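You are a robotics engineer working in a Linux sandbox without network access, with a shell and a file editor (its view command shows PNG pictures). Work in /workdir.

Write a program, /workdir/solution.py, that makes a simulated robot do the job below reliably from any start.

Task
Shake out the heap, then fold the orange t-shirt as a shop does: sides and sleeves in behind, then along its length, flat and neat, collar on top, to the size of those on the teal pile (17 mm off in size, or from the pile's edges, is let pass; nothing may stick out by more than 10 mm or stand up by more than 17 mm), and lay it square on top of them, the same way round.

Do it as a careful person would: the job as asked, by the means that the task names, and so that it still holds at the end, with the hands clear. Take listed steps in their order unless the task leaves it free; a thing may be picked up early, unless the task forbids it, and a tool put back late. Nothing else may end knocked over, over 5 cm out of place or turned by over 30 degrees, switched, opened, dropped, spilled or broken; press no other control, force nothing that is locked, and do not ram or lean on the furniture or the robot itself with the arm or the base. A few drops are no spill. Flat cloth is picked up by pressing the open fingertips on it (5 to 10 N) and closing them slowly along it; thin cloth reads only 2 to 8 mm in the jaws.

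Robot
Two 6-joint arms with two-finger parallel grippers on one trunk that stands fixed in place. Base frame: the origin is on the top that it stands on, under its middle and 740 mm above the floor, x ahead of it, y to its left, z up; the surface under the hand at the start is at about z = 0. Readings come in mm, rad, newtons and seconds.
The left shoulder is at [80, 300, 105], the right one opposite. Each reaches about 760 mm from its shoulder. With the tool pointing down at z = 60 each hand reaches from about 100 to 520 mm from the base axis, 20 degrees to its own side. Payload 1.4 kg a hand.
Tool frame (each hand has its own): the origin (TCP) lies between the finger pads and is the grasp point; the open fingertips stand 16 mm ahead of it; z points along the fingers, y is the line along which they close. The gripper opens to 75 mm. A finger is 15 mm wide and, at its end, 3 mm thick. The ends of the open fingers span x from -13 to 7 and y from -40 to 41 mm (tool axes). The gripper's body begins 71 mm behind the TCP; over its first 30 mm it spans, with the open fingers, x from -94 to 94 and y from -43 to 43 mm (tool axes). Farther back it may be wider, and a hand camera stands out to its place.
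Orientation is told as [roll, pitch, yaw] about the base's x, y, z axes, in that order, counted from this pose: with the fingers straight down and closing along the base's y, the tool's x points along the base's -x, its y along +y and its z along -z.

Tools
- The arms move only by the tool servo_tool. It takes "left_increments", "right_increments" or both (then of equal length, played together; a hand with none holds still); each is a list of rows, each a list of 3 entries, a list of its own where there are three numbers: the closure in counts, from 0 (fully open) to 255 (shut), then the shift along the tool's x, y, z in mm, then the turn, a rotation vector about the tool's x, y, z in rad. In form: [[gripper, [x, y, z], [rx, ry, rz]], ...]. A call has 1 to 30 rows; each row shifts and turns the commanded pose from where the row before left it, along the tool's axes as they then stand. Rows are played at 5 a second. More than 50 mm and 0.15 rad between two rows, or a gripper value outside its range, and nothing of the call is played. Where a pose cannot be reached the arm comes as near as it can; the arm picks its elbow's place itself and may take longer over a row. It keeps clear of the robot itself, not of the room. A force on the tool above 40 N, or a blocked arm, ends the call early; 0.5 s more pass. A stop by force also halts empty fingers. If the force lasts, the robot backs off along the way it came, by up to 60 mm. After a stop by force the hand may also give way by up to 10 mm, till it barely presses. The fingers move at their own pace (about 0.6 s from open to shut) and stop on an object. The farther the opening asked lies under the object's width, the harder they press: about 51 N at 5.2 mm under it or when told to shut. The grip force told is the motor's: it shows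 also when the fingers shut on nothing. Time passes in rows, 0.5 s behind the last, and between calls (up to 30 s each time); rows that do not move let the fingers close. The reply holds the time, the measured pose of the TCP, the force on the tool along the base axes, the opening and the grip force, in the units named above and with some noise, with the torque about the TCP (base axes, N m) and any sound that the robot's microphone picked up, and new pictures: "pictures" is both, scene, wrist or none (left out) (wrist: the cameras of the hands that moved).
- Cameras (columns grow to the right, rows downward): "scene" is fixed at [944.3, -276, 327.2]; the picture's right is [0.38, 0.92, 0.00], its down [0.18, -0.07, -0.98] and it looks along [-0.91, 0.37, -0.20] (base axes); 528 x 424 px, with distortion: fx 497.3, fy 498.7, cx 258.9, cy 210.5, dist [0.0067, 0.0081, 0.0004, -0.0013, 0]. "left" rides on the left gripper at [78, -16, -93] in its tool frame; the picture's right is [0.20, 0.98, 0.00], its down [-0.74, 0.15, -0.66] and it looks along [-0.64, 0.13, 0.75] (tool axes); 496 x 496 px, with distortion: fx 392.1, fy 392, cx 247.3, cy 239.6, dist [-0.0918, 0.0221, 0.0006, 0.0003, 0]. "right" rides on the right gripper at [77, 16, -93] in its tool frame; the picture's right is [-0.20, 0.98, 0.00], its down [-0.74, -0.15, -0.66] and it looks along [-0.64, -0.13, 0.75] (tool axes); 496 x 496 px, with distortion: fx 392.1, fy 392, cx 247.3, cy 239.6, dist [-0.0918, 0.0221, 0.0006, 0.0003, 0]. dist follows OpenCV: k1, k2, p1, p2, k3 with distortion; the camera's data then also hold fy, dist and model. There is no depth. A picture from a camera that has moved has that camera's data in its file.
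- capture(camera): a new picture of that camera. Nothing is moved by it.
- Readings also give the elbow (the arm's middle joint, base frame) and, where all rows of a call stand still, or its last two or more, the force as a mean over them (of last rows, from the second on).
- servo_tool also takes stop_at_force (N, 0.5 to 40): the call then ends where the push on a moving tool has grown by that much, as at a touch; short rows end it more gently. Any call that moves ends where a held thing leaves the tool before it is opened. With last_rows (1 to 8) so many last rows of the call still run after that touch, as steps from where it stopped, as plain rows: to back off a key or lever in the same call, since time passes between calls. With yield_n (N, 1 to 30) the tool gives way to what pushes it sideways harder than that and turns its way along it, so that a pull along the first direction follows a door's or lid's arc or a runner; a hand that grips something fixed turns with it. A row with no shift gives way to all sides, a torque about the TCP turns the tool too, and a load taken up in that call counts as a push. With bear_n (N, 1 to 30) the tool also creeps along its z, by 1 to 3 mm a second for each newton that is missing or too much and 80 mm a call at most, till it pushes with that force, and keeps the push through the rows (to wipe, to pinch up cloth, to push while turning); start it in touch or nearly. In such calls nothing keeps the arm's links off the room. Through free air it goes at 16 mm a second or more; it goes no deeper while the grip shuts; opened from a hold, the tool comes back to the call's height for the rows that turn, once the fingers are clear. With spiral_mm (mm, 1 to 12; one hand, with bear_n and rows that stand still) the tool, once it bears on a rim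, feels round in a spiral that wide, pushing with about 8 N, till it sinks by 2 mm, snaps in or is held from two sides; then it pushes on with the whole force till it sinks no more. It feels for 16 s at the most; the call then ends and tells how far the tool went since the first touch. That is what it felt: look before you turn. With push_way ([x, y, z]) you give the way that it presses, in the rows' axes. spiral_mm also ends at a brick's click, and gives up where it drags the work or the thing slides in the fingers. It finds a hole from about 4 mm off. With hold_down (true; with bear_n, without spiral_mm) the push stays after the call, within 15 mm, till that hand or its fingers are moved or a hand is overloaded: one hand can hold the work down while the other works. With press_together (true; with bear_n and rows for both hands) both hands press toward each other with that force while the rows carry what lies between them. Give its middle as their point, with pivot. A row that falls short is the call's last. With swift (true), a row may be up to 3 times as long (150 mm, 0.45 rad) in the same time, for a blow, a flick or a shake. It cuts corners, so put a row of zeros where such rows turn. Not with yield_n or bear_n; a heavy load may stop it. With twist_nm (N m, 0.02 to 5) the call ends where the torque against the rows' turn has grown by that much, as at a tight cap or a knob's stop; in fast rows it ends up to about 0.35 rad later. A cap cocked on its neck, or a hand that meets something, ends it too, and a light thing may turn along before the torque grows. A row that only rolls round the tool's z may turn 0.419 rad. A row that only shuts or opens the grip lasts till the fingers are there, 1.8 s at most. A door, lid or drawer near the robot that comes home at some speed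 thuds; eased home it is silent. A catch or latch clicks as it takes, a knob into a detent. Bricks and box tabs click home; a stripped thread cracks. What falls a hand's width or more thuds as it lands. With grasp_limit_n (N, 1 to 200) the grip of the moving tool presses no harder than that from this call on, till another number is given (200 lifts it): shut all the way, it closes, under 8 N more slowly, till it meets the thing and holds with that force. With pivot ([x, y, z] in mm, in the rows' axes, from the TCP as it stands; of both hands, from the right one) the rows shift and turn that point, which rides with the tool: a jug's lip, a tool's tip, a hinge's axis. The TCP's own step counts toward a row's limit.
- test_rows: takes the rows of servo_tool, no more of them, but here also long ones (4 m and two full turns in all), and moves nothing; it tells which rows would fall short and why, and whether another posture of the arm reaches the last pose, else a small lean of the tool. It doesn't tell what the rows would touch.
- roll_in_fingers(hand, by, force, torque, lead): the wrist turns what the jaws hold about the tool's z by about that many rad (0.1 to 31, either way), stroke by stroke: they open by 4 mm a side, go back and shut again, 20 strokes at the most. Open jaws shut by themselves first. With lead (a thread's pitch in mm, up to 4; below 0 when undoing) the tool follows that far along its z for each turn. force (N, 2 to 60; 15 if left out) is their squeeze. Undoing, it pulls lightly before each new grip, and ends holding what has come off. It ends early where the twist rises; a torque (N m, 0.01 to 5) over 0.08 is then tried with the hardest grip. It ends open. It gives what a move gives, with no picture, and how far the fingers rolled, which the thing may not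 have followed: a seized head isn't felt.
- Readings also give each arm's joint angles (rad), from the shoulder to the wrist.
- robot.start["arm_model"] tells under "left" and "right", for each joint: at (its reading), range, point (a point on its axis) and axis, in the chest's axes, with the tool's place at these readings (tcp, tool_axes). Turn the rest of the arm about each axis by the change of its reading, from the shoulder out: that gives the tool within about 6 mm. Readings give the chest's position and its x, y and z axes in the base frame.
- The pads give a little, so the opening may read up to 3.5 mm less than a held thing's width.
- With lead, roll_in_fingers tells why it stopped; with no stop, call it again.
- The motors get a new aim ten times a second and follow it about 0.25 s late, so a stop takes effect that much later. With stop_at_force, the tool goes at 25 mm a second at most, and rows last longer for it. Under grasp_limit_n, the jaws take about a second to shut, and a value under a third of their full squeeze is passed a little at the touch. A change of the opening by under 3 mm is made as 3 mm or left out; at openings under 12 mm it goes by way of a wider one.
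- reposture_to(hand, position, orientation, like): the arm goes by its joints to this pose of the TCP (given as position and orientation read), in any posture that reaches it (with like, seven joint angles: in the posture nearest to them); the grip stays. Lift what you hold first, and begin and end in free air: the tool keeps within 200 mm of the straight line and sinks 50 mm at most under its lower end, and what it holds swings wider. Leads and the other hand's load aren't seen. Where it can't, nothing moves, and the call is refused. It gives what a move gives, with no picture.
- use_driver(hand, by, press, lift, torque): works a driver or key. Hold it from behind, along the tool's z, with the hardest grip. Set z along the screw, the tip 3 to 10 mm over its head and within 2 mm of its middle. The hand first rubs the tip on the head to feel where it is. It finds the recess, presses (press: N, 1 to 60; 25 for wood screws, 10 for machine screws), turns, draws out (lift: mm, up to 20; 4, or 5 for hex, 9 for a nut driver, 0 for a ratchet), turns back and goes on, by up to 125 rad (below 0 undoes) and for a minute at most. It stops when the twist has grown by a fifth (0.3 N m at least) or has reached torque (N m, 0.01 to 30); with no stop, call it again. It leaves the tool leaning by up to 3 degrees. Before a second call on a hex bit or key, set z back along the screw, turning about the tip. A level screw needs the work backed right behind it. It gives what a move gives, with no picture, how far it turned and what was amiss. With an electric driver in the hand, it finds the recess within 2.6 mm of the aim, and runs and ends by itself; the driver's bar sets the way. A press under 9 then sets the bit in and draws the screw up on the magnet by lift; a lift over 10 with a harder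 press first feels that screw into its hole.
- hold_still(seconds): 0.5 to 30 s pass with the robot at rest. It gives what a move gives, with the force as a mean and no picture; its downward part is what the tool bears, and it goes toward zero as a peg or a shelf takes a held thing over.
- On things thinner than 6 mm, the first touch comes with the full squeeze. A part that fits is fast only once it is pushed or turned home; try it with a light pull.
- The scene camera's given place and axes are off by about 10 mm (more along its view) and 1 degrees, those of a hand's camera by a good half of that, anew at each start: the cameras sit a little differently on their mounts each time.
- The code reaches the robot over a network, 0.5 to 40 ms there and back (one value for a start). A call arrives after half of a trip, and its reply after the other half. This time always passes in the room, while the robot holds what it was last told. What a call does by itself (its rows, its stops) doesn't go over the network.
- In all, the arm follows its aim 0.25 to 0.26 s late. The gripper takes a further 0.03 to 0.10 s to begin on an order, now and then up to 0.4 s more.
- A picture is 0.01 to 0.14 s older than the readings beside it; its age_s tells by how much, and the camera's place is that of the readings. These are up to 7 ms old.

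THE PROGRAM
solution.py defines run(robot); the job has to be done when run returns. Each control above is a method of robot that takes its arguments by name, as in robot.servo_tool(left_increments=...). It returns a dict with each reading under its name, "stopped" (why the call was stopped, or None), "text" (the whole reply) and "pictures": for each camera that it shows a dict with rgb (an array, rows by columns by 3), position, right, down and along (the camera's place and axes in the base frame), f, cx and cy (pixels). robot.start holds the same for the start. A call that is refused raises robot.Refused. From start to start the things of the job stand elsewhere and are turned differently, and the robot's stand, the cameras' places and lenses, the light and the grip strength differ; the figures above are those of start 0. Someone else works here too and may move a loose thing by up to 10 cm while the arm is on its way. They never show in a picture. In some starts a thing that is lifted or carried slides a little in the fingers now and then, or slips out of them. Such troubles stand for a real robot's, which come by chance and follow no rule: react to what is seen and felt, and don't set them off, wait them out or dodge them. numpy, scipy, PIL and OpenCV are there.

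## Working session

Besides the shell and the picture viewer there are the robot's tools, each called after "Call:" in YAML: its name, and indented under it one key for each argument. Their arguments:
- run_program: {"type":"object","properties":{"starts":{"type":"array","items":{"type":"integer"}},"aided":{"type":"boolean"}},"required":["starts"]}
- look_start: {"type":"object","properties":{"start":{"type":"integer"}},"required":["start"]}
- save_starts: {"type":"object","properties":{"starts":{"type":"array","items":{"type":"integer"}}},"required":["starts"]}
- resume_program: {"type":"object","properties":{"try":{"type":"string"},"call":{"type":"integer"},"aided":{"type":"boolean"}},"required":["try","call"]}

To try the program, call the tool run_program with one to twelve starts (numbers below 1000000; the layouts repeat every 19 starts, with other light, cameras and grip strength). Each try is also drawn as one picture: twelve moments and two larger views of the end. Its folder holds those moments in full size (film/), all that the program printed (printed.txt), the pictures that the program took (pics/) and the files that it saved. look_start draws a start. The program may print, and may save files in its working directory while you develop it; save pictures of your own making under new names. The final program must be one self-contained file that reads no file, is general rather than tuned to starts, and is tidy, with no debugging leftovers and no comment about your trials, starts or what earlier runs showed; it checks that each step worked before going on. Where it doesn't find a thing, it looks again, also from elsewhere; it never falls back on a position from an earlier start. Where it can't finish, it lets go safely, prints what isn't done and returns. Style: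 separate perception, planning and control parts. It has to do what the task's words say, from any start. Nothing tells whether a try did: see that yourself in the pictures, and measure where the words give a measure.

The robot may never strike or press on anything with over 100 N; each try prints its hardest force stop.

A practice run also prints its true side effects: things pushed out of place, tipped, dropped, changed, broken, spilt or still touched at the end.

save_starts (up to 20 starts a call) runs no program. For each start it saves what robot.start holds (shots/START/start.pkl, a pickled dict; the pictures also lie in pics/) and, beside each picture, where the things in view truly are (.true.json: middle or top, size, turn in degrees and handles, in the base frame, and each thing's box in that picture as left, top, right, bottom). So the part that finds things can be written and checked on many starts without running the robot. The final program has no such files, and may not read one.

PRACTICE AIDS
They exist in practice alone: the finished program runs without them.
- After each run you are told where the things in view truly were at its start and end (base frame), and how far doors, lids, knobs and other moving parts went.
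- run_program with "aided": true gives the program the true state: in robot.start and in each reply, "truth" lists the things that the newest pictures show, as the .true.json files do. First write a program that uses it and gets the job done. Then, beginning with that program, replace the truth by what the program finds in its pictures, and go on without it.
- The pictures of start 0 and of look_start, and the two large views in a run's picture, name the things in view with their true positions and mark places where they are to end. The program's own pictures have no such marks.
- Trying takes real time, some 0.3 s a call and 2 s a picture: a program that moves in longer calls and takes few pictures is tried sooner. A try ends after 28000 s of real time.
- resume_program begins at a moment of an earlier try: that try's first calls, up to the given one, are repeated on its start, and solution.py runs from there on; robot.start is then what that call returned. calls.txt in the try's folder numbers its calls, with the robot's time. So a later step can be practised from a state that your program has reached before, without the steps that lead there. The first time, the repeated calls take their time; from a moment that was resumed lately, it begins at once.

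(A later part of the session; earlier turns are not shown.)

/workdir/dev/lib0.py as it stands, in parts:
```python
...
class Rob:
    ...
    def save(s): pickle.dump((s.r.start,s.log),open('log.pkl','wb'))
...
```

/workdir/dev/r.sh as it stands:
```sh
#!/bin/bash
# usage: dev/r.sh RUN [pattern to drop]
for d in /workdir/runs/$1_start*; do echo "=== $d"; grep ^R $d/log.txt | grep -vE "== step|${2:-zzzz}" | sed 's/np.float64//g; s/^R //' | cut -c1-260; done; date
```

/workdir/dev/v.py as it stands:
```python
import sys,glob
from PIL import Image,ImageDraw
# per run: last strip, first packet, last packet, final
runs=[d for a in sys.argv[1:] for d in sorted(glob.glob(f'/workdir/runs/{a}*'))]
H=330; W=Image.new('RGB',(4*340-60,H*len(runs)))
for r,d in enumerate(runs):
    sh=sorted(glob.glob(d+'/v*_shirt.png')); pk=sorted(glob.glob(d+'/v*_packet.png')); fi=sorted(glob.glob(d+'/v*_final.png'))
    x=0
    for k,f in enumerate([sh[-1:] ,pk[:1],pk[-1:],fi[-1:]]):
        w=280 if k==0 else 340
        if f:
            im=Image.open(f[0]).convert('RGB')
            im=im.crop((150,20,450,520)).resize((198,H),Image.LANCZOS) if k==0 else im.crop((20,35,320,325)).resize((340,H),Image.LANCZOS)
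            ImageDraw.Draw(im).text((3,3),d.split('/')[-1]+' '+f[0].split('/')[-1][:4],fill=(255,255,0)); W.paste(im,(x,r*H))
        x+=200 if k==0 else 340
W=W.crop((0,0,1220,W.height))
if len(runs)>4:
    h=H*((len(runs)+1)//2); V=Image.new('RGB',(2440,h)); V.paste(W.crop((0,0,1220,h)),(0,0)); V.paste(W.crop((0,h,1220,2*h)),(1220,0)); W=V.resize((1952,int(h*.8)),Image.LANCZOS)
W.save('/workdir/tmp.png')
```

Call:
run_program:
  starts: [7,8,9,11,15,18,4,12,16,6,14,3]
  aided: true

```text
start 7: the program ran to its end; ended at 444 s after 147 calls; force stops 0; side effects: none; picture: runs/033_start7/film.png
truly, at the start (base frame, mm): orange t-shirt middle [275.0, 18.0, 2.0], its own corners (two of the hem, then the upper outer ends) [[521.0, 161.0, 2.0], [489.0, -170.0, 2.0], [136.0, -223.0, 3.0], [185.0, 280.0, 3.0]], the middle of its top edge [73.0, 37.0, 2.0], 100% lying open; folded teal t-shirt middle [357.0, 452.0, 31.0], turned 79.0 degrees; folded teal t-shirt middle [347.0, 454.0, 10.0], turned 76.0 degrees
truly, at the end (base frame, mm): orange t-shirt middle [361.0, 425.0, 54.0], its own corners (two of the hem, then the upper outer ends) [[277.0, 388.0, 48.0], [305.0, 528.0, 47.0], [336.0, 486.0, 49.0], [346.0, 401.0, 58.0]], the middle of its top edge [249.0, 439.0, 43.0], 27% lying open; folded teal t-shirt middle [357.0, 453.0, 31.0], turned 79.0 degrees; folded teal t-shirt middle [347.0, 454.0, 10.0], turned 76.0 degrees
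The shirt lies on the pile, 222 by 206 mm; its edges are at most 36 mm off the pile's.
TROUBLE Trouble('the shirt does not lie square')

start 8: the program ran to its end; ended at 438 s after 149 calls; force stops 0; side effects: none; picture: runs/033_start8/film.png
truly, at the start (base frame, mm): orange t-shirt middle [298.0, -3.0, 2.0], its own corners (two of the hem, then the upper outer ends) [[553.0, 124.0, 2.0], [500.0, -204.0, 2.0], [144.0, -234.0, 3.0], [225.0, 264.0, 3.0]], the middle of its top edge [98.0, 29.0, 2.0], 100% lying open; folded teal t-shirt middle [388.0, 449.0, 31.0], turned 66.0 degrees; folded teal t-shirt middle [379.0, 444.0, 10.0], turned 64.0 degrees
truly, at the end (base frame, mm): orange t-shirt middle [383.0, 429.0, 54.0], its own corners (two of the hem, then the upper outer ends) [[305.0, 385.0, 47.0], [343.0, 516.0, 45.0], [359.0, 477.0, 49.0], [351.0, 347.0, 25.0]], the middle of its top edge [273.0, 469.0, 44.0], 28% lying open; folded teal t-shirt middle [388.0, 449.0, 31.0], turned 66.0 degrees; folded teal t-shirt middle [379.0, 444.0, 10.0], turned 64.0 degrees
The shirt lies on the pile, 225 by 192 mm; its edges are at most 25 mm off the pile's.
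TROUBLE Trouble('the shirt does not lie square')

start 9: the program ran to its end; ended at 438 s after 149 calls; force stops 0; side effects: none; picture: runs/033_start9/film.png
truly, at the start (base frame, mm): orange t-shirt middle [277.0, 8.0, 2.0], its own corners (two of the hem, then the upper outer ends) [[520.0, 157.0, 2.0], [495.0, -175.0, 2.0], [143.0, -235.0, 3.0], [181.0, 269.0, 3.0]], the middle of its top edge [75.0, 24.0, 2.0], 100% lying open; folded teal t-shirt middle [272.0, 439.0, 31.0], turned 125.0 degrees; folded teal t-shirt middle [268.0, 434.0, 10.0], turned 123.0 degrees
truly, at the end (base frame, mm): orange t-shirt middle [286.0, 437.0, 55.0], its own corners (two of the hem, then the upper outer ends) [[254.0, 343.0, 43.0], [183.0, 457.0, 45.0], [261.0, 443.0, 47.0], [286.0, 432.0, 48.0]], the middle of its top edge [190.0, 369.0, 43.0], 28% lying open; folded teal t-shirt middle [272.0, 439.0, 31.0], turned 125.0 degrees; folded teal t-shirt middle [268.0, 434.0, 10.0], turned 123.0 degrees
The shirt lies on the pile, 230 by 196 mm; its edges are at most 16 mm off the pile's.

start 11: the program ran to its end; ended at 456 s after 161 calls; force stops 0; side effects: none; picture: runs/033_start11/film.png
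truly, at the start (base frame, mm): orange t-shirt middle [301.0, -87.0, 2.0], its own corners (two of the hem, then the upper outer ends) [[534.0, 78.0, 2.0], [531.0, -255.0, 2.0], [185.0, -338.0, 3.0], [188.0, 166.0, 3.0]], the middle of its top edge [98.0, -86.0, 2.0], 100% lying open; folded teal t-shirt middle [375.0, 354.0, 31.0], turned 110.0 degrees; folded teal t-shirt middle [367.0, 345.0, 10.0], turned 107.0 degrees
truly, at the end (base frame, mm): orange t-shirt middle [394.0, 324.0, 51.0], its own corners (two of the hem, then the upper outer ends) [[346.0, 242.0, 27.0], [295.0, 367.0, 47.0], [343.0, 379.0, 55.0], [391.0, 287.0, 56.0]], the middle of its top edge [289.0, 278.0, 43.0], 27% lying open; folded teal t-shirt middle [374.0, 356.0, 31.0], turned 110.0 degrees; folded teal t-shirt middle [366.0, 347.0, 10.0], turned 108.0 degrees
The shirt lies on the pile, 230 by 182 mm; its edges are at most 31 mm off the pile's.
TROUBLE Trouble('the shirt does not lie square')

start 15: the program ran to its end; ended at 439 s after 148 calls; force stops 0; side effects: none; picture: runs/033_start15/film.png
truly, at the start (base frame, mm): orange t-shirt middle [285.0, -42.0, 2.0], its own corners (two of the hem, then the upper outer ends) [[504.0, 140.0, 2.0], [528.0, -192.0, 2.0], [188.0, -302.0, 3.0], [152.0, 201.0, 3.0]], the middle of its top edge [83.0, -57.0, 2.0], 100% lying open; folded teal t-shirt middle [339.0, 419.0, 31.0], turned 122.0 degrees; folded teal t-shirt middle [334.0, 414.0, 10.0], turned 119.0 degrees
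truly, at the end (base frame, mm): orange t-shirt middle [357.0, 405.0, 54.0], its own corners (two of the hem, then the upper outer ends) [[318.0, 311.0, 44.0], [259.0, 425.0, 48.0], [304.0, 435.0, 57.0], [371.0, 342.0, 58.0]], the middle of its top edge [261.0, 349.0, 43.0], 29% lying open; folded teal t-shirt middle [339.0, 419.0, 31.0], turned 122.0 degrees; folded teal t-shirt middle [334.0, 414.0, 10.0], turned 119.0 degrees
The shirt lies on the pile, 225 by 208 mm; its edges are at most 32 mm off the pile's.
TROUBLE Trouble('the shirt does not lie square')

start 18: the program ran to its end; ended at 578 s after 168 calls; force stops 0; side effects: none; picture: runs/033_start18/film.png
truly, at the start (base frame, mm): orange t-shirt middle [458.0, -324.0, 2.0], its own corners (two of the hem, then the upper outer ends) [[452.0, -39.0, 2.0], [727.0, -227.0, 2.0], [601.0, -562.0, 3.0], [185.0, -276.0, 3.0]], the middle of its top edge [343.0, -491.0, 2.0], 100% lying open; folded teal t-shirt middle [215.0, 96.0, 31.0], turned 131.0 degrees; folded teal t-shirt middle [208.0, 89.0, 10.0], turned 128.0 degrees
truly, at the end (base frame, mm): orange t-shirt middle [237.0, 100.0, 54.0], its own corners (two of the hem, then the upper outer ends) [[219.0, -13.0, 48.0], [140.0, 65.0, 53.0], [186.0, 119.0, 52.0], [234.0, 69.0, 53.0]], the middle of its top edge [165.0, 17.0, 46.0], 28% lying open; folded teal t-shirt middle [210.0, 97.0, 31.0], turned 134.0 degrees; folded teal t-shirt middle [205.0, 88.0, 10.0], turned 131.0 degrees
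The shirt lies on the pile, 218 by 216 mm; its edges are at most 28 mm off the pile's.
TROUBLE Trouble('the shirt does not lie square')

start 4: the program ran to its end; ended at 373 s after 121 calls; force stops 0; side effects: none; picture: runs/033_start4/film.png
truly, at the start (base frame, mm): orange t-shirt middle [291.0, -32.0, 2.0], its own corners (two of the hem, then the upper outer ends) [[520.0, 138.0, 2.0], [525.0, -195.0, 2.0], [180.0, -286.0, 3.0], [172.0, 218.0, 3.0]], the middle of its top edge [88.0, -35.0, 2.0], 100% lying open; folded teal t-shirt middle [257.0, 483.0, 31.0], turned 71.0 degrees; folded teal t-shirt middle [248.0, 481.0, 10.0], turned 69.0 degrees
truly, at the end (base frame, mm): orange t-shirt middle [270.0, 472.0, 56.0], its own corners (two of the hem, then the upper outer ends) [[177.0, 440.0, 48.0], [230.0, 581.0, 48.0], [251.0, 533.0, 53.0], [247.0, 454.0, 55.0]], the middle of its top edge [163.0, 501.0, 43.0], 28% lying open; folded teal t-shirt middle [257.0, 483.0, 31.0], turned 71.0 degrees; folded teal t-shirt middle [248.0, 481.0, 10.0], turned 69.0 degrees
The shirt lies on the pile, 224 by 208 mm; its edges are at most 19 mm off the pile's.
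TROUBLE Trouble('the shirt does not lie square')

start 12: the program ran to its end; ended at 378 s after 121 calls; force stops 0; side effects: none; picture: runs/033_start12/film.png
truly, at the start (base frame, mm): orange t-shirt middle [294.0, -8.0, 2.0], its own corners (two of the hem, then the upper outer ends) [[543.0, 131.0, 2.0], [505.0, -200.0, 2.0], [152.0, -246.0, 3.0], [208.0, 255.0, 3.0]], the middle of its top edge [92.0, 14.0, 2.0], 100% lying open; folded teal t-shirt middle [400.0, 511.0, 31.0], turned 73.0 degrees; folded teal t-shirt middle [390.0, 510.0, 10.0], turned 71.0 degrees
truly, at the end (base frame, mm): orange t-shirt middle [390.0, 434.0, 40.0], its own corners (two of the hem, then the upper outer ends) [[312.0, 418.0, 23.0], [338.0, 525.0, 47.0], [388.0, 456.0, 47.0], [380.0, 392.0, 1.0]], the middle of its top edge [280.0, 460.0, 30.0], 25% lying open; folded teal t-shirt middle [401.0, 516.0, 31.0], turned 73.0 degrees; folded teal t-shirt middle [391.0, 513.0, 10.0], turned 70.0 degrees
The shirt lies on the pile, 222 by 160 mm; its edges are at most 73 mm off the pile's.
TROUBLE Trouble('the shirt does not lie square')

start 16: the program ran to its end; ended at 498 s after 135 calls; force stops 0; side effects: none; picture: runs/033_start16/film.png
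truly, at the start (base frame, mm): orange t-shirt middle [463.0, -340.0, 2.0], its own corners (two of the hem, then the upper outer ends) [[446.0, -55.0, 2.0], [727.0, -233.0, 2.0], [614.0, -572.0, 3.0], [188.0, -301.0, 3.0]], the middle of its top edge [354.0, -511.0, 2.0], 100% lying open; folded teal t-shirt middle [219.0, 76.0, 31.0], turned 150.0 degrees; folded teal t-shirt middle [221.0, 60.0, 10.0], turned 147.0 degrees
truly, at the end (base frame, mm): orange t-shirt middle [281.0, 47.0, 40.0], its own corners (two of the hem, then the upper outer ends) [[260.0, -24.0, 46.0], [310.0, -19.0, 6.0], [158.0, 91.0, 43.0], [317.0, 35.0, 53.0]], the middle of its top edge [219.0, -47.0, 44.0], 30% lying open; folded teal t-shirt middle [217.0, 76.0, 31.0], turned 150.0 degrees; folded teal t-shirt middle [220.0, 61.0, 10.0], turned 147.0 degrees
The shirt lies on the pile, 212 by 260 mm; its edges are at most 73 mm off the pile's.
TROUBLE Trouble('the shirt does not lie square')

start 6: the program ran to its end; ended at 390 s after 133 calls; force stops 0; side effects: none; picture: runs/033_start6/film.png
truly, at the start (base frame, mm): orange t-shirt middle [297.0, -73.0, 2.0], its own corners (two of the hem, then the upper outer ends) [[528.0, 94.0, 2.0], [529.0, -239.0, 2.0], [183.0, -326.0, 3.0], [181.0, 179.0, 3.0]], the middle of its top edge [94.0, -74.0, 2.0], 100% lying open; folded teal t-shirt middle [396.0, 424.0, 31.0], turned 89.0 degrees; folded teal t-shirt middle [386.0, 422.0, 10.0], turned 87.0 degrees
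truly, at the end (base frame, mm): orange t-shirt middle [403.0, 412.0, 54.0], its own corners (two of the hem, then the upper outer ends) [[335.0, 304.0, 2.0], [341.0, 483.0, 45.0], [368.0, 432.0, 50.0], [395.0, 373.0, 54.0]], the middle of its top edge [306.0, 417.0, 43.0], 28% lying open; folded teal t-shirt middle [396.0, 424.0, 31.0], turned 89.0 degrees; folded teal t-shirt middle [386.0, 422.0, 10.0], turned 87.0 degrees
The shirt lies on the pile, 230 by 206 mm; its edges are at most 22 mm off the pile's.
TROUBLE Trouble('the shirt does not lie square')

start 14: the program ran to its end; ended at 422 s after 142 calls; force stops 0; side effects: none; picture: runs/033_start14/film.png
truly, at the start (base frame, mm): orange t-shirt middle [334.0, -156.0, 2.0], its own corners (two of the hem, then the upper outer ends) [[558.0, 21.0, 2.0], [573.0, -312.0, 2.0], [231.0, -414.0, 3.0], [208.0, 91.0, 3.0]], the middle of its top edge [131.0, -165.0, 2.0], 100% lying open; folded teal t-shirt middle [386.0, 287.0, 31.0], turned 98.0 degrees; folded teal t-shirt middle [375.0, 277.0, 10.0], turned 95.0 degrees
truly, at the end (base frame, mm): orange t-shirt middle [393.0, 302.0, 55.0], its own corners (two of the hem, then the upper outer ends) [[320.0, 235.0, 47.0], [307.0, 363.0, 47.0], [326.0, 342.0, 49.0], [376.0, 241.0, 55.0]], the middle of its top edge [282.0, 278.0, 45.0], 28% lying open; folded teal t-shirt middle [376.0, 290.0, 31.0], turned 101.0 degrees; folded teal t-shirt middle [369.0, 276.0, 10.0], turned 96.0 degrees
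The shirt lies on the pile, 224 by 194 mm; its edges are at most 14 mm off the pile's.

start 3: the program ran to its end; ended at 84 s after 25 calls; force stops 0; side effects: none; picture: runs/033_start3/film.png
truly, at the start (base frame, mm): orange t-shirt middle [399.0, -358.0, 2.0], its own corners (two of the hem, then the upper outer ends) [[443.0, -76.0, 2.0], [680.0, -310.0, 2.0], [498.0, -617.0, 3.0], [138.0, -262.0, 3.0]], the middle of its top edge [256.0, -502.0, 2.0], 100% lying open; folded teal t-shirt middle [250.0, 57.0, 31.0], turned 132.0 degrees; folded teal t-shirt middle [243.0, 50.0, 10.0], turned 130.0 degrees
truly, at the end (base frame, mm): orange t-shirt middle [378.0, -332.0, 4.0], its own corners (two of the hem, then the upper outer ends) [[448.0, -77.0, 2.0], [610.0, -258.0, 6.0], [290.0, -419.0, 19.0], [144.0, -251.0, 2.0]], the middle of its top edge [255.0, -491.0, 2.0], 79% lying open; folded teal t-shirt middle [250.0, 57.0, 31.0], turned 132.0 degrees; folded teal t-shirt middle [243.0, 50.0, 10.0], turned 130.0 degrees
TROUBLE Trouble('the arms cannot reach')
```

```bash
cd /workdir; python3 dev/v.py 033; dev/r.sh 033 | grep -E "===|FINAL|scoop|FAIL|TROUBLE|height|calib" | sed 's/sides.*//' | cut -c1-200
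```

```text
=== /workdir/runs/033_start11
calibrated (99,-86,-0.01) 0.32
  scoop 125 True [8.4, 8.1] {'left': (0.20000000000000007), 'right': (0.4)}
  height 136 19525 [46.5 69.  78.  81.  81. ] [[25, -90, 81], [-14, -39, 80], [10, -38, 80]] true [83.0]
  height 144 19724 [48. 66. 72. 75. 75.] [[-11, -42, 75], [13, -40, 75], [-2, -64, 74]] true [75.0]
  height 152 16105 [45.  66.  72.  73.5 73.5] [[-29, -68, 74], [-8, -56, 74], [37, -46, 74]] true [75.0]
  height 160 15361 [43.5 64.5 69.  69.  78. ] [[-96, 2, 78], [-20, 28, 69], [1, 40, 69]] true [72.0]
FINAL box u -120.5 109.0 v -120.0 61.5 rect [ -7. -30.] [180. 229.] -1.5 
TROUBLE Trouble('the shirt does not lie square') 
=== /workdir/runs/033_start12
  scoop 85 True [4.1, 7.8] {'left': (0.8000000000000002), 'right': (1.1102230246251565e-16)}
  height 96 14464 [52.5 73.5 85.5 88.5 88.5] [[20, -74, 88], [37, -56, 88], [44, -81, 87]] true [88.0]
  height 104 15954 [49.5 69.  75.  78.  78. ] [[-59, 22, 78], [-38, 34, 78], [-38, 9, 76]] true [81.0]
  height 112 17094 [48.  66.  73.5 76.5 76.5] [[-5, -82, 76], [16, -70, 76], [31, -90, 75]] true [77.0]
  height 120 11816 [43.5 60.  72.  75.  75. ] [[48, -24, 75], [70, -15, 75], [-58, -10, 72]] true [78.0]
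FINAL box u -114.5 107.5 v -144.0 16.5 rect [ -4. -64.] [160. 222.] 0.0 
TROUBLE Trouble('the shirt does not lie square') 
=== /workdir/runs/033_start14
  scoop 106 True [8.2, 7.3] {'left': (0.20000000000000007), 'right': (1.1102230246251565e-16)}
  height 117 17594 [51.  67.5 85.5 94.5 94.5] [[44, -70, 94], [54, -93, 94], [68, -74, 94]] true [96.0]
  height 125 16856 [52.5 66.  75.  76.5 76.5] [[-17, -33, 76], [0, -52, 76], [0, 48, 76]] true [77.0]
  height 133 17971 [52.5 64.5 73.5 76.5 76.5] [[-5, 51, 76], [19, 44, 76], [7, 72, 75]] true [75.0]
  height 141 18609 [54.  64.5 72.  75.  75. ] [[1, 57, 75], [24, 48, 75], [-104, 74, 74]] true [74.0]
FINAL box u -110.0 113.5 v -88.5 105.0 rect [1. 9.] [190. 225.] -2.1 
=== /workdir/runs/033_start15
calibrated (84,-58,0.07) 0.33
  scoop 112 True [4.3, 8.2] {'left': (0.20000000000000007), 'right': (0.20000000000000007)}
  height 123 17732 [51.  72.  85.5 87.  87. ] [[25, -51, 87], [40, -70, 87], [36, -98, 86]] true [87.0]
  height 131 17427 [49.5 69.  75.  78.  78. ] [[-40, 56, 78], [-22, 39, 78], [24, 62, 76]] true [78.0]
  height 139 19006 [49.5 64.5 72.  73.5 73.5] [[-58, -66, 74], [-47, -44, 74], [-34, -64, 74]] true [74.0]
  height 147 15487 [48.  63.  70.5 73.5 78. ] [[-100, 24, 78], [-16, -51, 74], [7, -62, 74]] true [73.0]
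FINAL box u -119.0 106.0 v -121.5 87.0 rect [ -9. -16.] [204. 225.] -3.2 
TROUBLE Trouble('the shirt does not lie square') 
=== /workdir/runs/033_start16
  scoop 104 True [4.8, 7.2] {'left': (-0.19999999999999996), 'right': (0.20000000000000007)}
  height 115 15126 [54.  70.5 90.  94.5 97.5] [[-62, 88, 98], [19, -105, 94], [49, -102, 94]] true [99.0]
  height 125 16175 [49.5 58.5 70.5 73.5 73.5] [[30, 42, 74], [38, 20, 74], [60, 32, 72]] true [76.0]
  height 134 16520 [51.  60.  64.5 64.5 66. ] [[-77, 64, 66], [-66, 16, 64], [-54, 74, 64]] true [66.0]
FINAL box u -113.0 98.5 v -163.5 96.0 rect [-11. -30.] [203. 258.] 12.1 
TROUBLE Trouble('the shirt does not lie square') 
=== /workdir/runs/033_start18
calibrated (343,-492,0.96) 0.33
  scoop 126 True [5.1, 7.0] {'left': (0.4), 'right': (1.1102230246251565e-16)}
FAIL 132 move<slip_out<lay_on_pile None ["left hand out of reach, approached as far as the arm can: row 4 (row 4: the arm would meet the robot's body; short by 7.0 mm and 0.035 rad)"]
  height 137 14663 [55.5 72.  87.  97.5 97.5] [[22, 21, 98], [36, 50, 98], [42, 74, 98]] true [108.0]
  height 147 17011 [57.  67.5 76.5 84.  84. ] [[66, 40, 84], [74, 63, 84], [90, 42, 84]] true [86.0]
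  height 157 18158 [54.  67.5 73.5 76.5 76.5] [[67, 42, 76], [85, 58, 76], [32, 18, 75]] true [77.0]
  height 167 16200 [54.  64.5 73.5 76.5 76.5] [[44, 45, 76], [60, 64, 76], [56, -54, 75]] true [77.0]
FINAL box u -102.5 115.0 v -117.0 99.0 rect [ 6. -9.] [216. 218.] 0.0 
TROUBLE Trouble('the shirt does not lie square') 
=== /workdir/runs/033_start3
TROUBLE Trouble('the arms cannot reach') 
=== /workdir/runs/033_start4
  scoop 85 True [7.0, 7.5] {'left': (0.8000000000000002), 'right': (-0.39999999999999997)}
  height 96 17039 [48.  69.  87.  91.5 91.5] [[24, -75, 92], [40, -93, 92], [36, -54, 90]] true [92.0]
  height 104 17951 [46.5 67.5 78.  79.5 97.5] [[-83, -48, 98], [-10, 81, 80], [12, 93, 80]] true [82.0]
  height 112 18447 [48.  66.  76.5 78.  78. ] [[2, -39, 78], [22, -54, 78], [25, -30, 78]] true [77.0]
  height 120 18773 [48.  63.  76.5 78.  97.5] [[-74, -51, 98], [22, -63, 78], [-24, -105, 76]] true [78.0]
FINAL box u -110.0 113.5 v -108.0 100.5 rect [-3. -7.] [208. 221.] -4.0 
TROUBLE Trouble('the shirt does not lie square') 
=== /workdir/runs/033_start6
  scoop 96 True [6.7, 7.8] {'left': (0.6000000000000002), 'right': (0.20000000000000007)}
  height 107 15859 [52.5 70.5 85.5 90.  91.5] [[31, -78, 92], [55, -86, 88], [94, -52, 88]] true [95.0]
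  height 115 16790 [51.  67.5 78.  81.  82.5] [[19, -76, 82], [-35, 50, 80], [-12, 58, 80]] true [83.0]
  height 123 16679 [51.  66.  75.  79.5 81. ] [[-50, 51, 81], [-32, 33, 80], [30, -82, 78]] true [81.0]
  height 132 17109 [51.  64.5 75.  79.5 79.5] [[-52, 36, 80], [-30, 24, 78], [-42, 58, 76]] true [79.0]
FINAL box u -120.5 109.0 v -111.0 94.5 rect [ -4. -13.] [197. 219.] 7.3 
TROUBLE Trouble('the shirt does not lie square') 
=== /workdir/runs/033_start7
calibrated (75,35,-0.09) 0.32
  scoop 111 True [5.1, 8.2] {'left': (0.8000000000000002), 'right': (1.1102230246251565e-16)}
  height 122 15316 [52.5 73.5 87.  90.  90. ] [[19, -105, 90], [36, -74, 90], [40, -50, 88]] true [89.0]
  height 130 17616 [52.5 70.5 76.5 78.  78. ] [[12, -74, 78], [28, -56, 78], [-44, 68, 76]] true [77.0]
  height 138 17525 [52.5 67.5 75.  78.  78. ] [[16, -63, 78], [31, -44, 76], [36, -78, 76]] true [76.0]
  height 146 16406 [51.  66.  72.  73.5 73.5] [[13, -84, 74], [22, -62, 74], [37, -82, 74]] true [74.0]
FINAL box u -113.0 109.0 v -124.5 81.0 rect [ -7. -25.] [198. 224.] -7.8 
TROUBLE Trouble('the shirt does not lie square') 
=== /workdir/runs/033_start8
calibrated (99,29,-0.16) 0.32
  scoop 113 True [7.4, 7.1] {'left': (0.8000000000000002), 'right': (1.1102230246251565e-16)}
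  height 124 18008 [49.5 72.  82.5 84.  85.5] [[-10, -32, 86], [12, -20, 84], [26, -66, 84]] true [86.0]
  height 132 19169 [49.5 66.  73.5 75.  97.5] [[56, 87, 98], [-48, -56, 75], [-40, -80, 75]] true [76.0]
  height 140 19598 [49.5 66.  73.5 75.  75. ] [[-41, -58, 75], [-20, -46, 75], [-14, -70, 75]] true [75.0]
  height 148 19239 [49.5 64.5 73.5 73.5 75. ] [[10, -96, 75], [-42, -66, 74], [-26, -48, 74]] true [74.0]
FINAL box u -122.0 103.0 v -112.5 79.5 rect [ -8. -14.] [192. 224.] 2.0 
TROUBLE Trouble('the shirt does not lie square') 
=== /workdir/runs/033_start9
calibrated (75,22,-0.07) 0.34
  scoop 113 True [8.2, 7.4] {'left': (0.20000000000000007), 'right': (0.4)}
  height 124 17546 [45.  75.  88.5 91.5 91.5] [[16, -56, 92], [30, -76, 92], [37, -44, 90]] true [90.0]
  height 132 17842 [46.5 67.5 76.5 76.5 76.5] [[-56, 45, 76], [-40, 63, 76], [-22, 46, 76]] true [78.0]
  height 140 18650 [46.5 67.5 73.5 76.5 78. ] [[-42, 60, 78], [-22, 48, 76], [-74, 54, 75]] true [77.0]
  height 148 17988 [46.5 64.5 73.5 78.  78. ] [[-44, 54, 78], [-20, 50, 76], [-70, 54, 74]] true [76.0]
FINAL box u -122.0 107.5 v -106.5 90.0 rect [-8. -9.] [193. 229.] -3.6 
```

View /workdir/tmp.png

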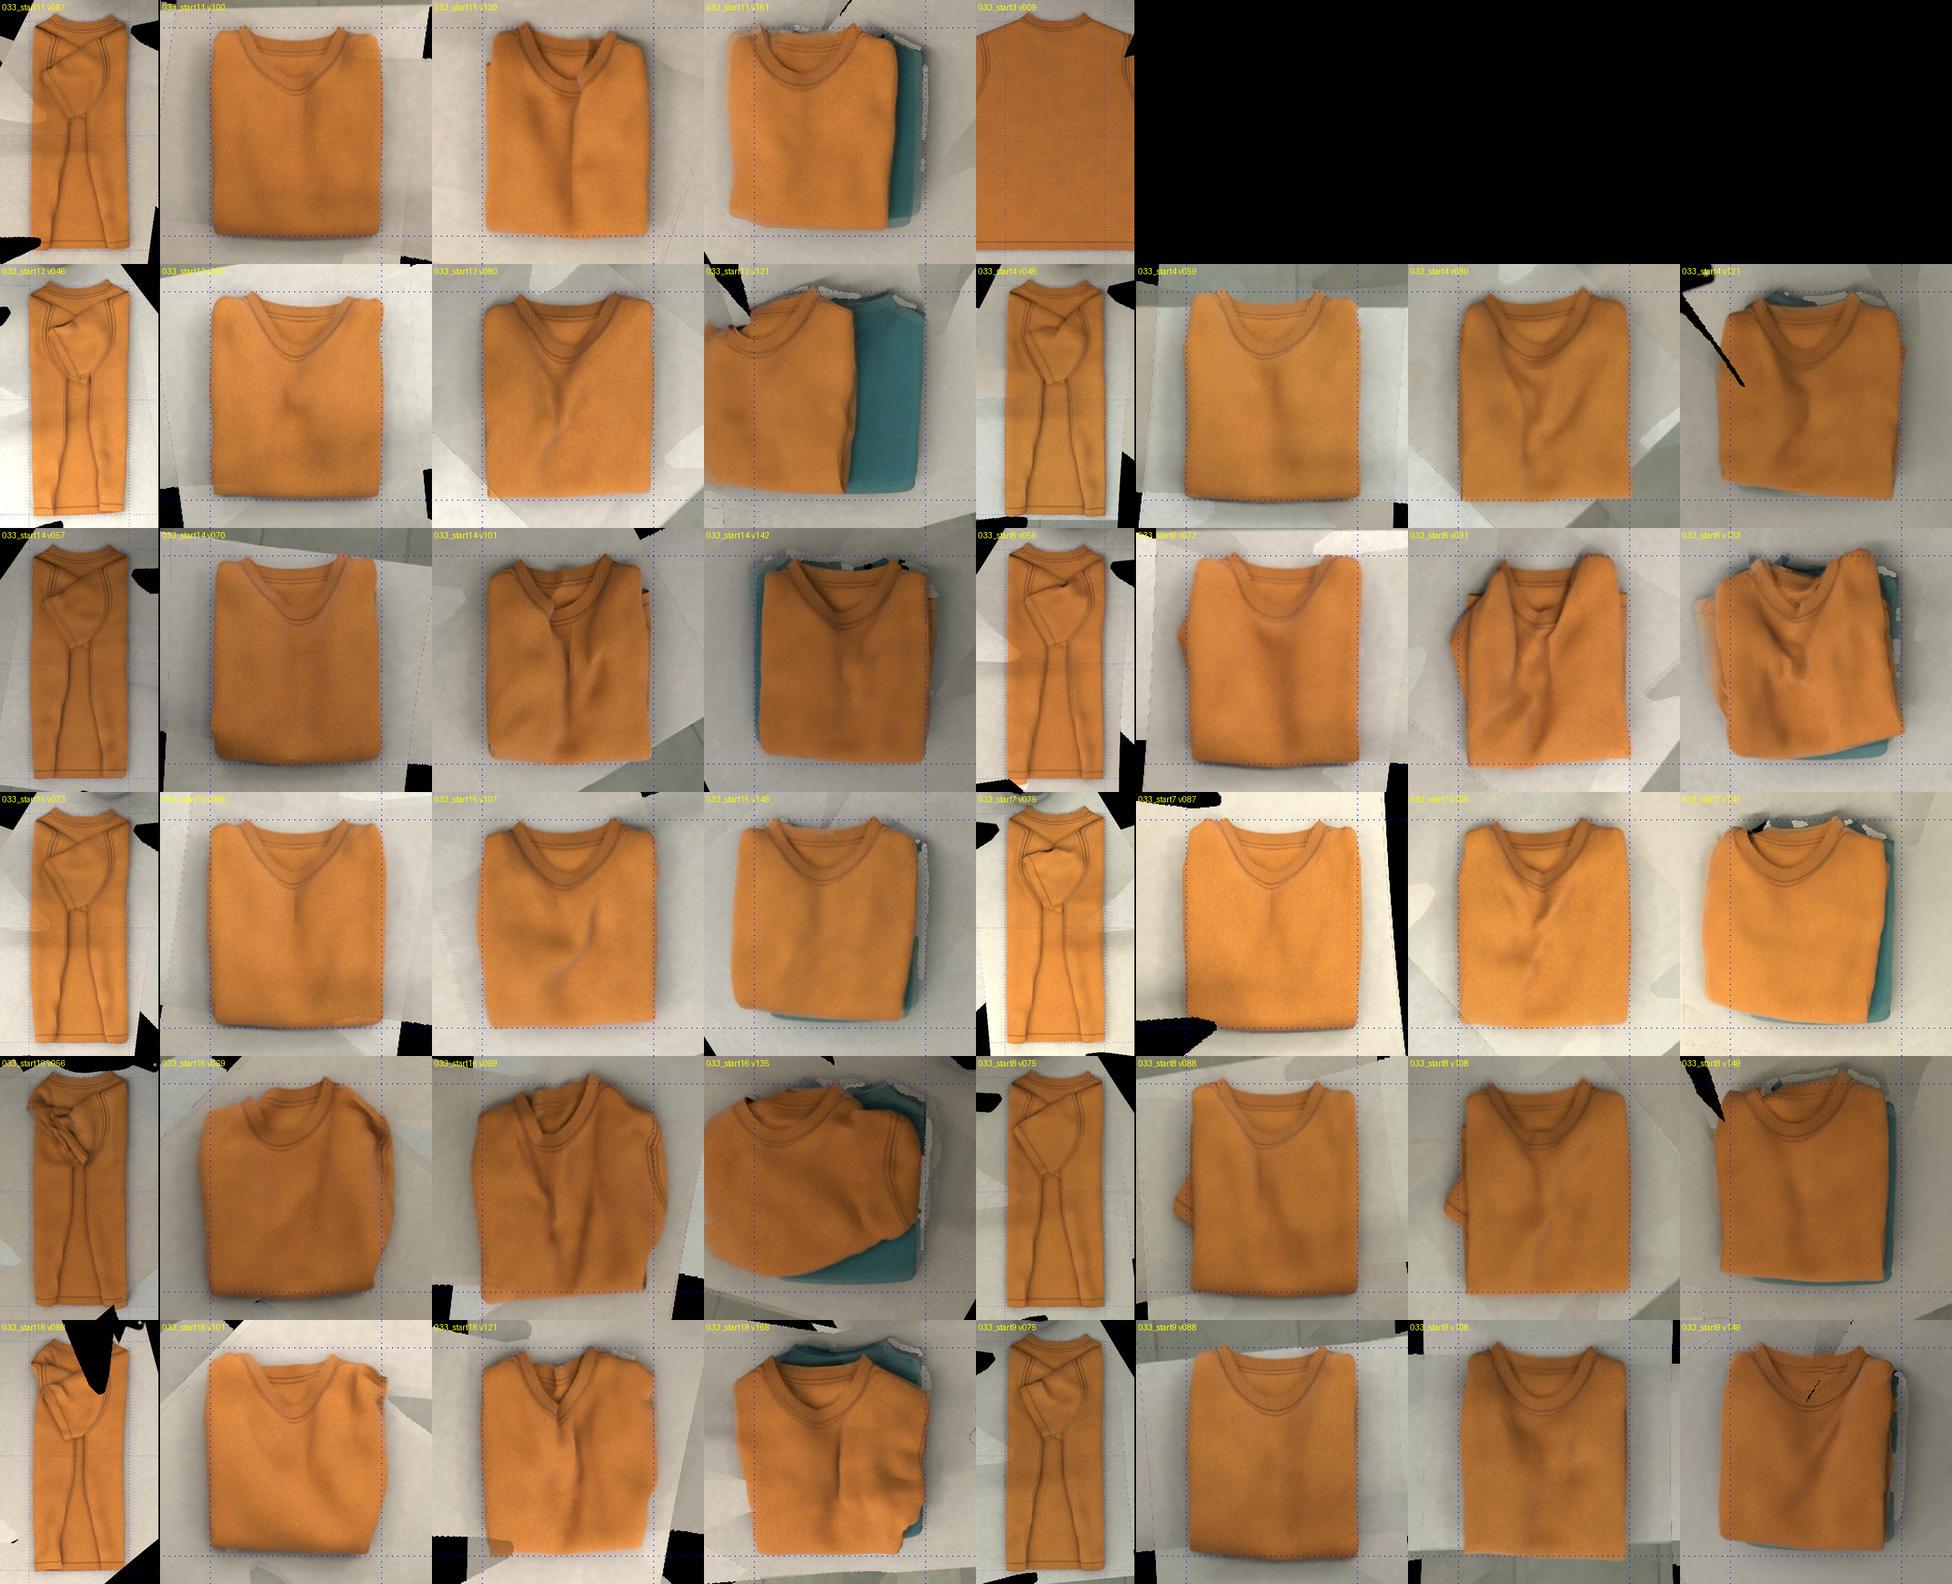

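```bash
cd /workdir && cat > dev/hv.py <<'E'
import sys,glob
from PIL import Image,ImageDraw
runs=[d for a in sys.argv[1:] for d in sorted(glob.glob(f'/workdir/runs/{a}*')) if glob.glob(d+'/h*.png')]
n=min(len(runs),8); rows=(len(runs)+n-1)//n
W=Image.new('RGB',(230*n,780*rows))
for k,d in enumerate(runs):
    f=sorted(glob.glob(d+'/h*.png')); x,y=230*(k%n),780*(k//n)
    W.paste(Image.open(f[0]),(x,y)); W.paste(Image.open(f[-1]).crop((0,0,230,260)),(x,y+520))
    D=ImageDraw.Draw(W); D.text((x+3,y+3),d.split('/')[-1],fill=(255,255,0))
    for yy in (y,y+520): D.rectangle((x+115-94,yy+130-114,x+115+94,yy+130+114),outline=(0,0,255))
W.save('/workdir/tmp.png')
E
python3 dev/hv.py 033; for k in 11 12 7 15; do grep -E "<lay_on_pile|scoop<" runs/033_start$k/log.txt | tail -20 | cut -c1-170 | grep -E "glide<lay|slip|scoop" | sed 's/real=[0-9]*//' | tail -8; echo; done
```

```text
  [128] move<glide<lay_on_pile       t=339.4  l aim[358.7 399.8 140. ] off[-3.6  0.4 -0.7] z[ 43 -58 -69] F[-0.7 -0.6  0.5] e=1.55 w=8.1 
  [128] move<glide<lay_on_pile       t=339.4  r aim[394.1 306.2 140. ] off[ 1.  -3.6  1.4] z[  9  90 -42] F[-1.3 -1.  -0.2] e=0.56 w=5.6 
  [129] move<glide<lay_on_pile       t=341.2  l aim[358.7 399.8 102. ] off[-2.2  3.4  2.4] z[ 44 -58 -69] F[-0.5  0.7  0.7] e=1.67 w=8.1 
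  [129] move<glide<lay_on_pile       t=341.2  r aim[394.2 306.2 102. ] off[-1.  -3.   2.6] z[  9  88 -47] F[-1.2 -1.2 -0.7] e=0.56 w=5.6 
  [130] move<glide<lay_on_pile       t=343.2  l aim[352.4 418.   58.3] off[-2.   2.   1.7] z[ 50 -77 -40] F[-0.3 -0.6  0.1] e=1.60 w=8.1 
  [130] move<glide<lay_on_pile       t=343.2  r aim[402.7 287.8  58.2] off[-1.3  2.8 -1. ] z[  6  94 -34] F[0.8 0.7 0.4] e=0.99 w=5.6 
  [131] move<slip_out<lay_on_pile    t=346.0  l aim[328.6 456.1 146. ] off[-2.6 -2.6 -0.7] z[ 56 -54 -63] F[-1.4 -1.3 -1.5] e=1.55 w=26.0 
  [131] move<slip_out<lay_on_pile    t=346.0  r aim[401.1 242.6 146.3] off[-3.2  0.1 -9.4] z[  6  94 -35] F[-1.6 -0.6 -1.5] e=1.18 w=25.5 

  [88] move<glide<lay_on_pile       t=264.2  l aim[402.2 527.9 140. ] off[-0.6 -5.1  3.1] z[ 61 -52 -60] F[-0.3 -2.2 -0.3] e=1.14 w=4.1 
  [88] move<glide<lay_on_pile       t=264.2  r aim[371.7 421.  140. ] off[ 2.3 -0.9 -1.5] z[ 27  94 -18] F[-0.5 -1.3  0. ] e=0.50 w=7.5 
  [89] move<glide<lay_on_pile       t=266.0  l aim[402.2 527.9 102. ] off[-0.4 -1.5  5.5] z[ 59 -57 -58] F[ 0.2 -0.2 -0.1] e=1.16 w=4.1 
  [89] move<glide<lay_on_pile       t=266.0  r aim[371.7 421.  102. ] off[ 1.5 -0.5  0.4] z[ 26  94 -23] F[-0.5 -0.2 -0.1] e=0.53 w=7.5 
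  [90] move<glide<lay_on_pile       t=267.9  l aim[416.9 570.3  56.1] off[-2.3 -7.5  7.5] z[ 60 -57 -56] F[-0.5 -2.7  1.3] e=0.96 w=4.1 
  [90] move<glide<lay_on_pile       t=267.9  r aim[373.  420.7  59.7] off[ 2.4  1.3 11.9] z[ 26  93 -24] F[-0.1  0.1  1.4] e=0.50 w=7.5 
  [91] move<slip_out<lay_on_pile    t=270.8  l aim[394.6 609.3 144. ] off[ 2.2 -2.  -1.5] z[ 72 -39 -57] F[-0.3 -1.1 -1.5] e=0.90 w=25.8 
  [91] move<slip_out<lay_on_pile    t=270.8  r aim[360.6 377.2 147.8] off[  1.6   3.1 -19. ] z[ 25  89 -39] F[-0.5 -1.6 -1.4] e=0.81 w=25.7 

  [114] move<glide<lay_on_pile       t=324.5  l aim[363.1 504.  140. ] off[-0.7 -3.2  3.1] z[ 64 -54 -55] F[-1.  -0.1 -0.8] e=1.35 w=4.7 
  [114] move<glide<lay_on_pile       t=324.5  r aim[344.1 397.6 140. ] off[ 1.2 -3.7  1.1] z[ 18  92 -35] F[-1.  -5.2 -1.6] e=0.57 w=8.2 
  [115] move<glide<lay_on_pile       t=326.4  l aim[363.1 504.1 102. ] off[-1.1 -1.5  5.6] z[ 62 -59 -51] F[0.2 0.8 0.3] e=1.38 w=4.7 
  [115] move<glide<lay_on_pile       t=326.4  r aim[344.1 397.6 102. ] off[ 1.6 -2.9  6.3] z[ 17  90 -39] F[0.4 2.  0. ] e=0.58 w=8.2 
  [116] move<glide<lay_on_pile       t=328.4  l aim[367.8 526.7  56.1] off[-0.3 -4.7  7.1] z[ 62 -63 -47] F[-0.1 -1.7  0.5] e=1.29 w=4.7 
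  [116] move<glide<lay_on_pile       t=328.4  r aim[339.2 378.   55.6] off[ 0.5  1.5 -1.6] z[ 17  89 -42] F[0.2 1.4 0.9] e=0.90 w=8.2 
  [117] move<slip_out<lay_on_pile    t=331.2  l aim[341.8 563.3 144. ] off[ 0.8 -3.9 -2.5] z[ 72 -43 -54] F[-0.7 -0.2 -1. ] e=1.27 w=25.7 
  [117] move<slip_out<lay_on_pile    t=331.2  r aim[331.2 333.5 143.7] off[ -0.6  -1.7 -12.2] z[ 17  91 -38] F[ 0.4  0.3 -1.7] e=1.26 w=26.5 

  [115] move<glide<lay_on_pile       t=325.9  l aim[310.4 468.2 140. ] off[ 1.3 -2.4  0.5] z[ 54 -48 -69] F[ 0.5 -1.4 -1.3] e=1.57 w=4.3 
  [115] move<glide<lay_on_pile       t=325.9  r aim[371.7 369.6 140. ] off[ 2.6 -3.1  3. ] z[-30  92 -26] F[-1.7 -2.7 -0.5] e=0.58 w=7.8 
  [116] move<glide<lay_on_pile       t=327.7  l aim[310.4 468.2 102. ] off[0.3 0.4 3. ] z[ 54 -48 -69] F[1.  0.5 0.7] e=1.67 w=4.3 
  [116] move<glide<lay_on_pile       t=327.7  r aim[371.7 369.7 102. ] off[ 2.3 -2.3  7.9] z[-31  91 -26] F[ 2.5  2.7 -0.5] e=0.65 w=7.8 
  [117] move<glide<lay_on_pile       t=329.7  l aim[298.6 486.5  57.9] off[-0.3 -1.3  1.4] z[ 63 -61 -48] F[-0.6 -2.   0.6] e=1.64 w=4.3 
  [117] move<glide<lay_on_pile       t=329.7  r aim[381.8 352.6  54.5] off[-3.7  2.2 13.1] z[-33  91 -23] F[-0.7 -0.1  0.5] e=0.84 w=7.8 
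  [118] move<slip_out<lay_on_pile    t=332.5  l aim[267.8 519.2 145.5] off[-1.7 -0.7 -1.2] z[ 63 -34 -70] F[ 0.2  0.1 -0.8] e=1.56 w=26.1 
  [118] move<slip_out<lay_on_pile    t=332.5  r aim[397.6 310.2 142.6] off[ -2.5   1.6 -12.5] z[-32  92 -23] F[ 1.2  3.  -0.4] e=1.03 w=25.7 
```

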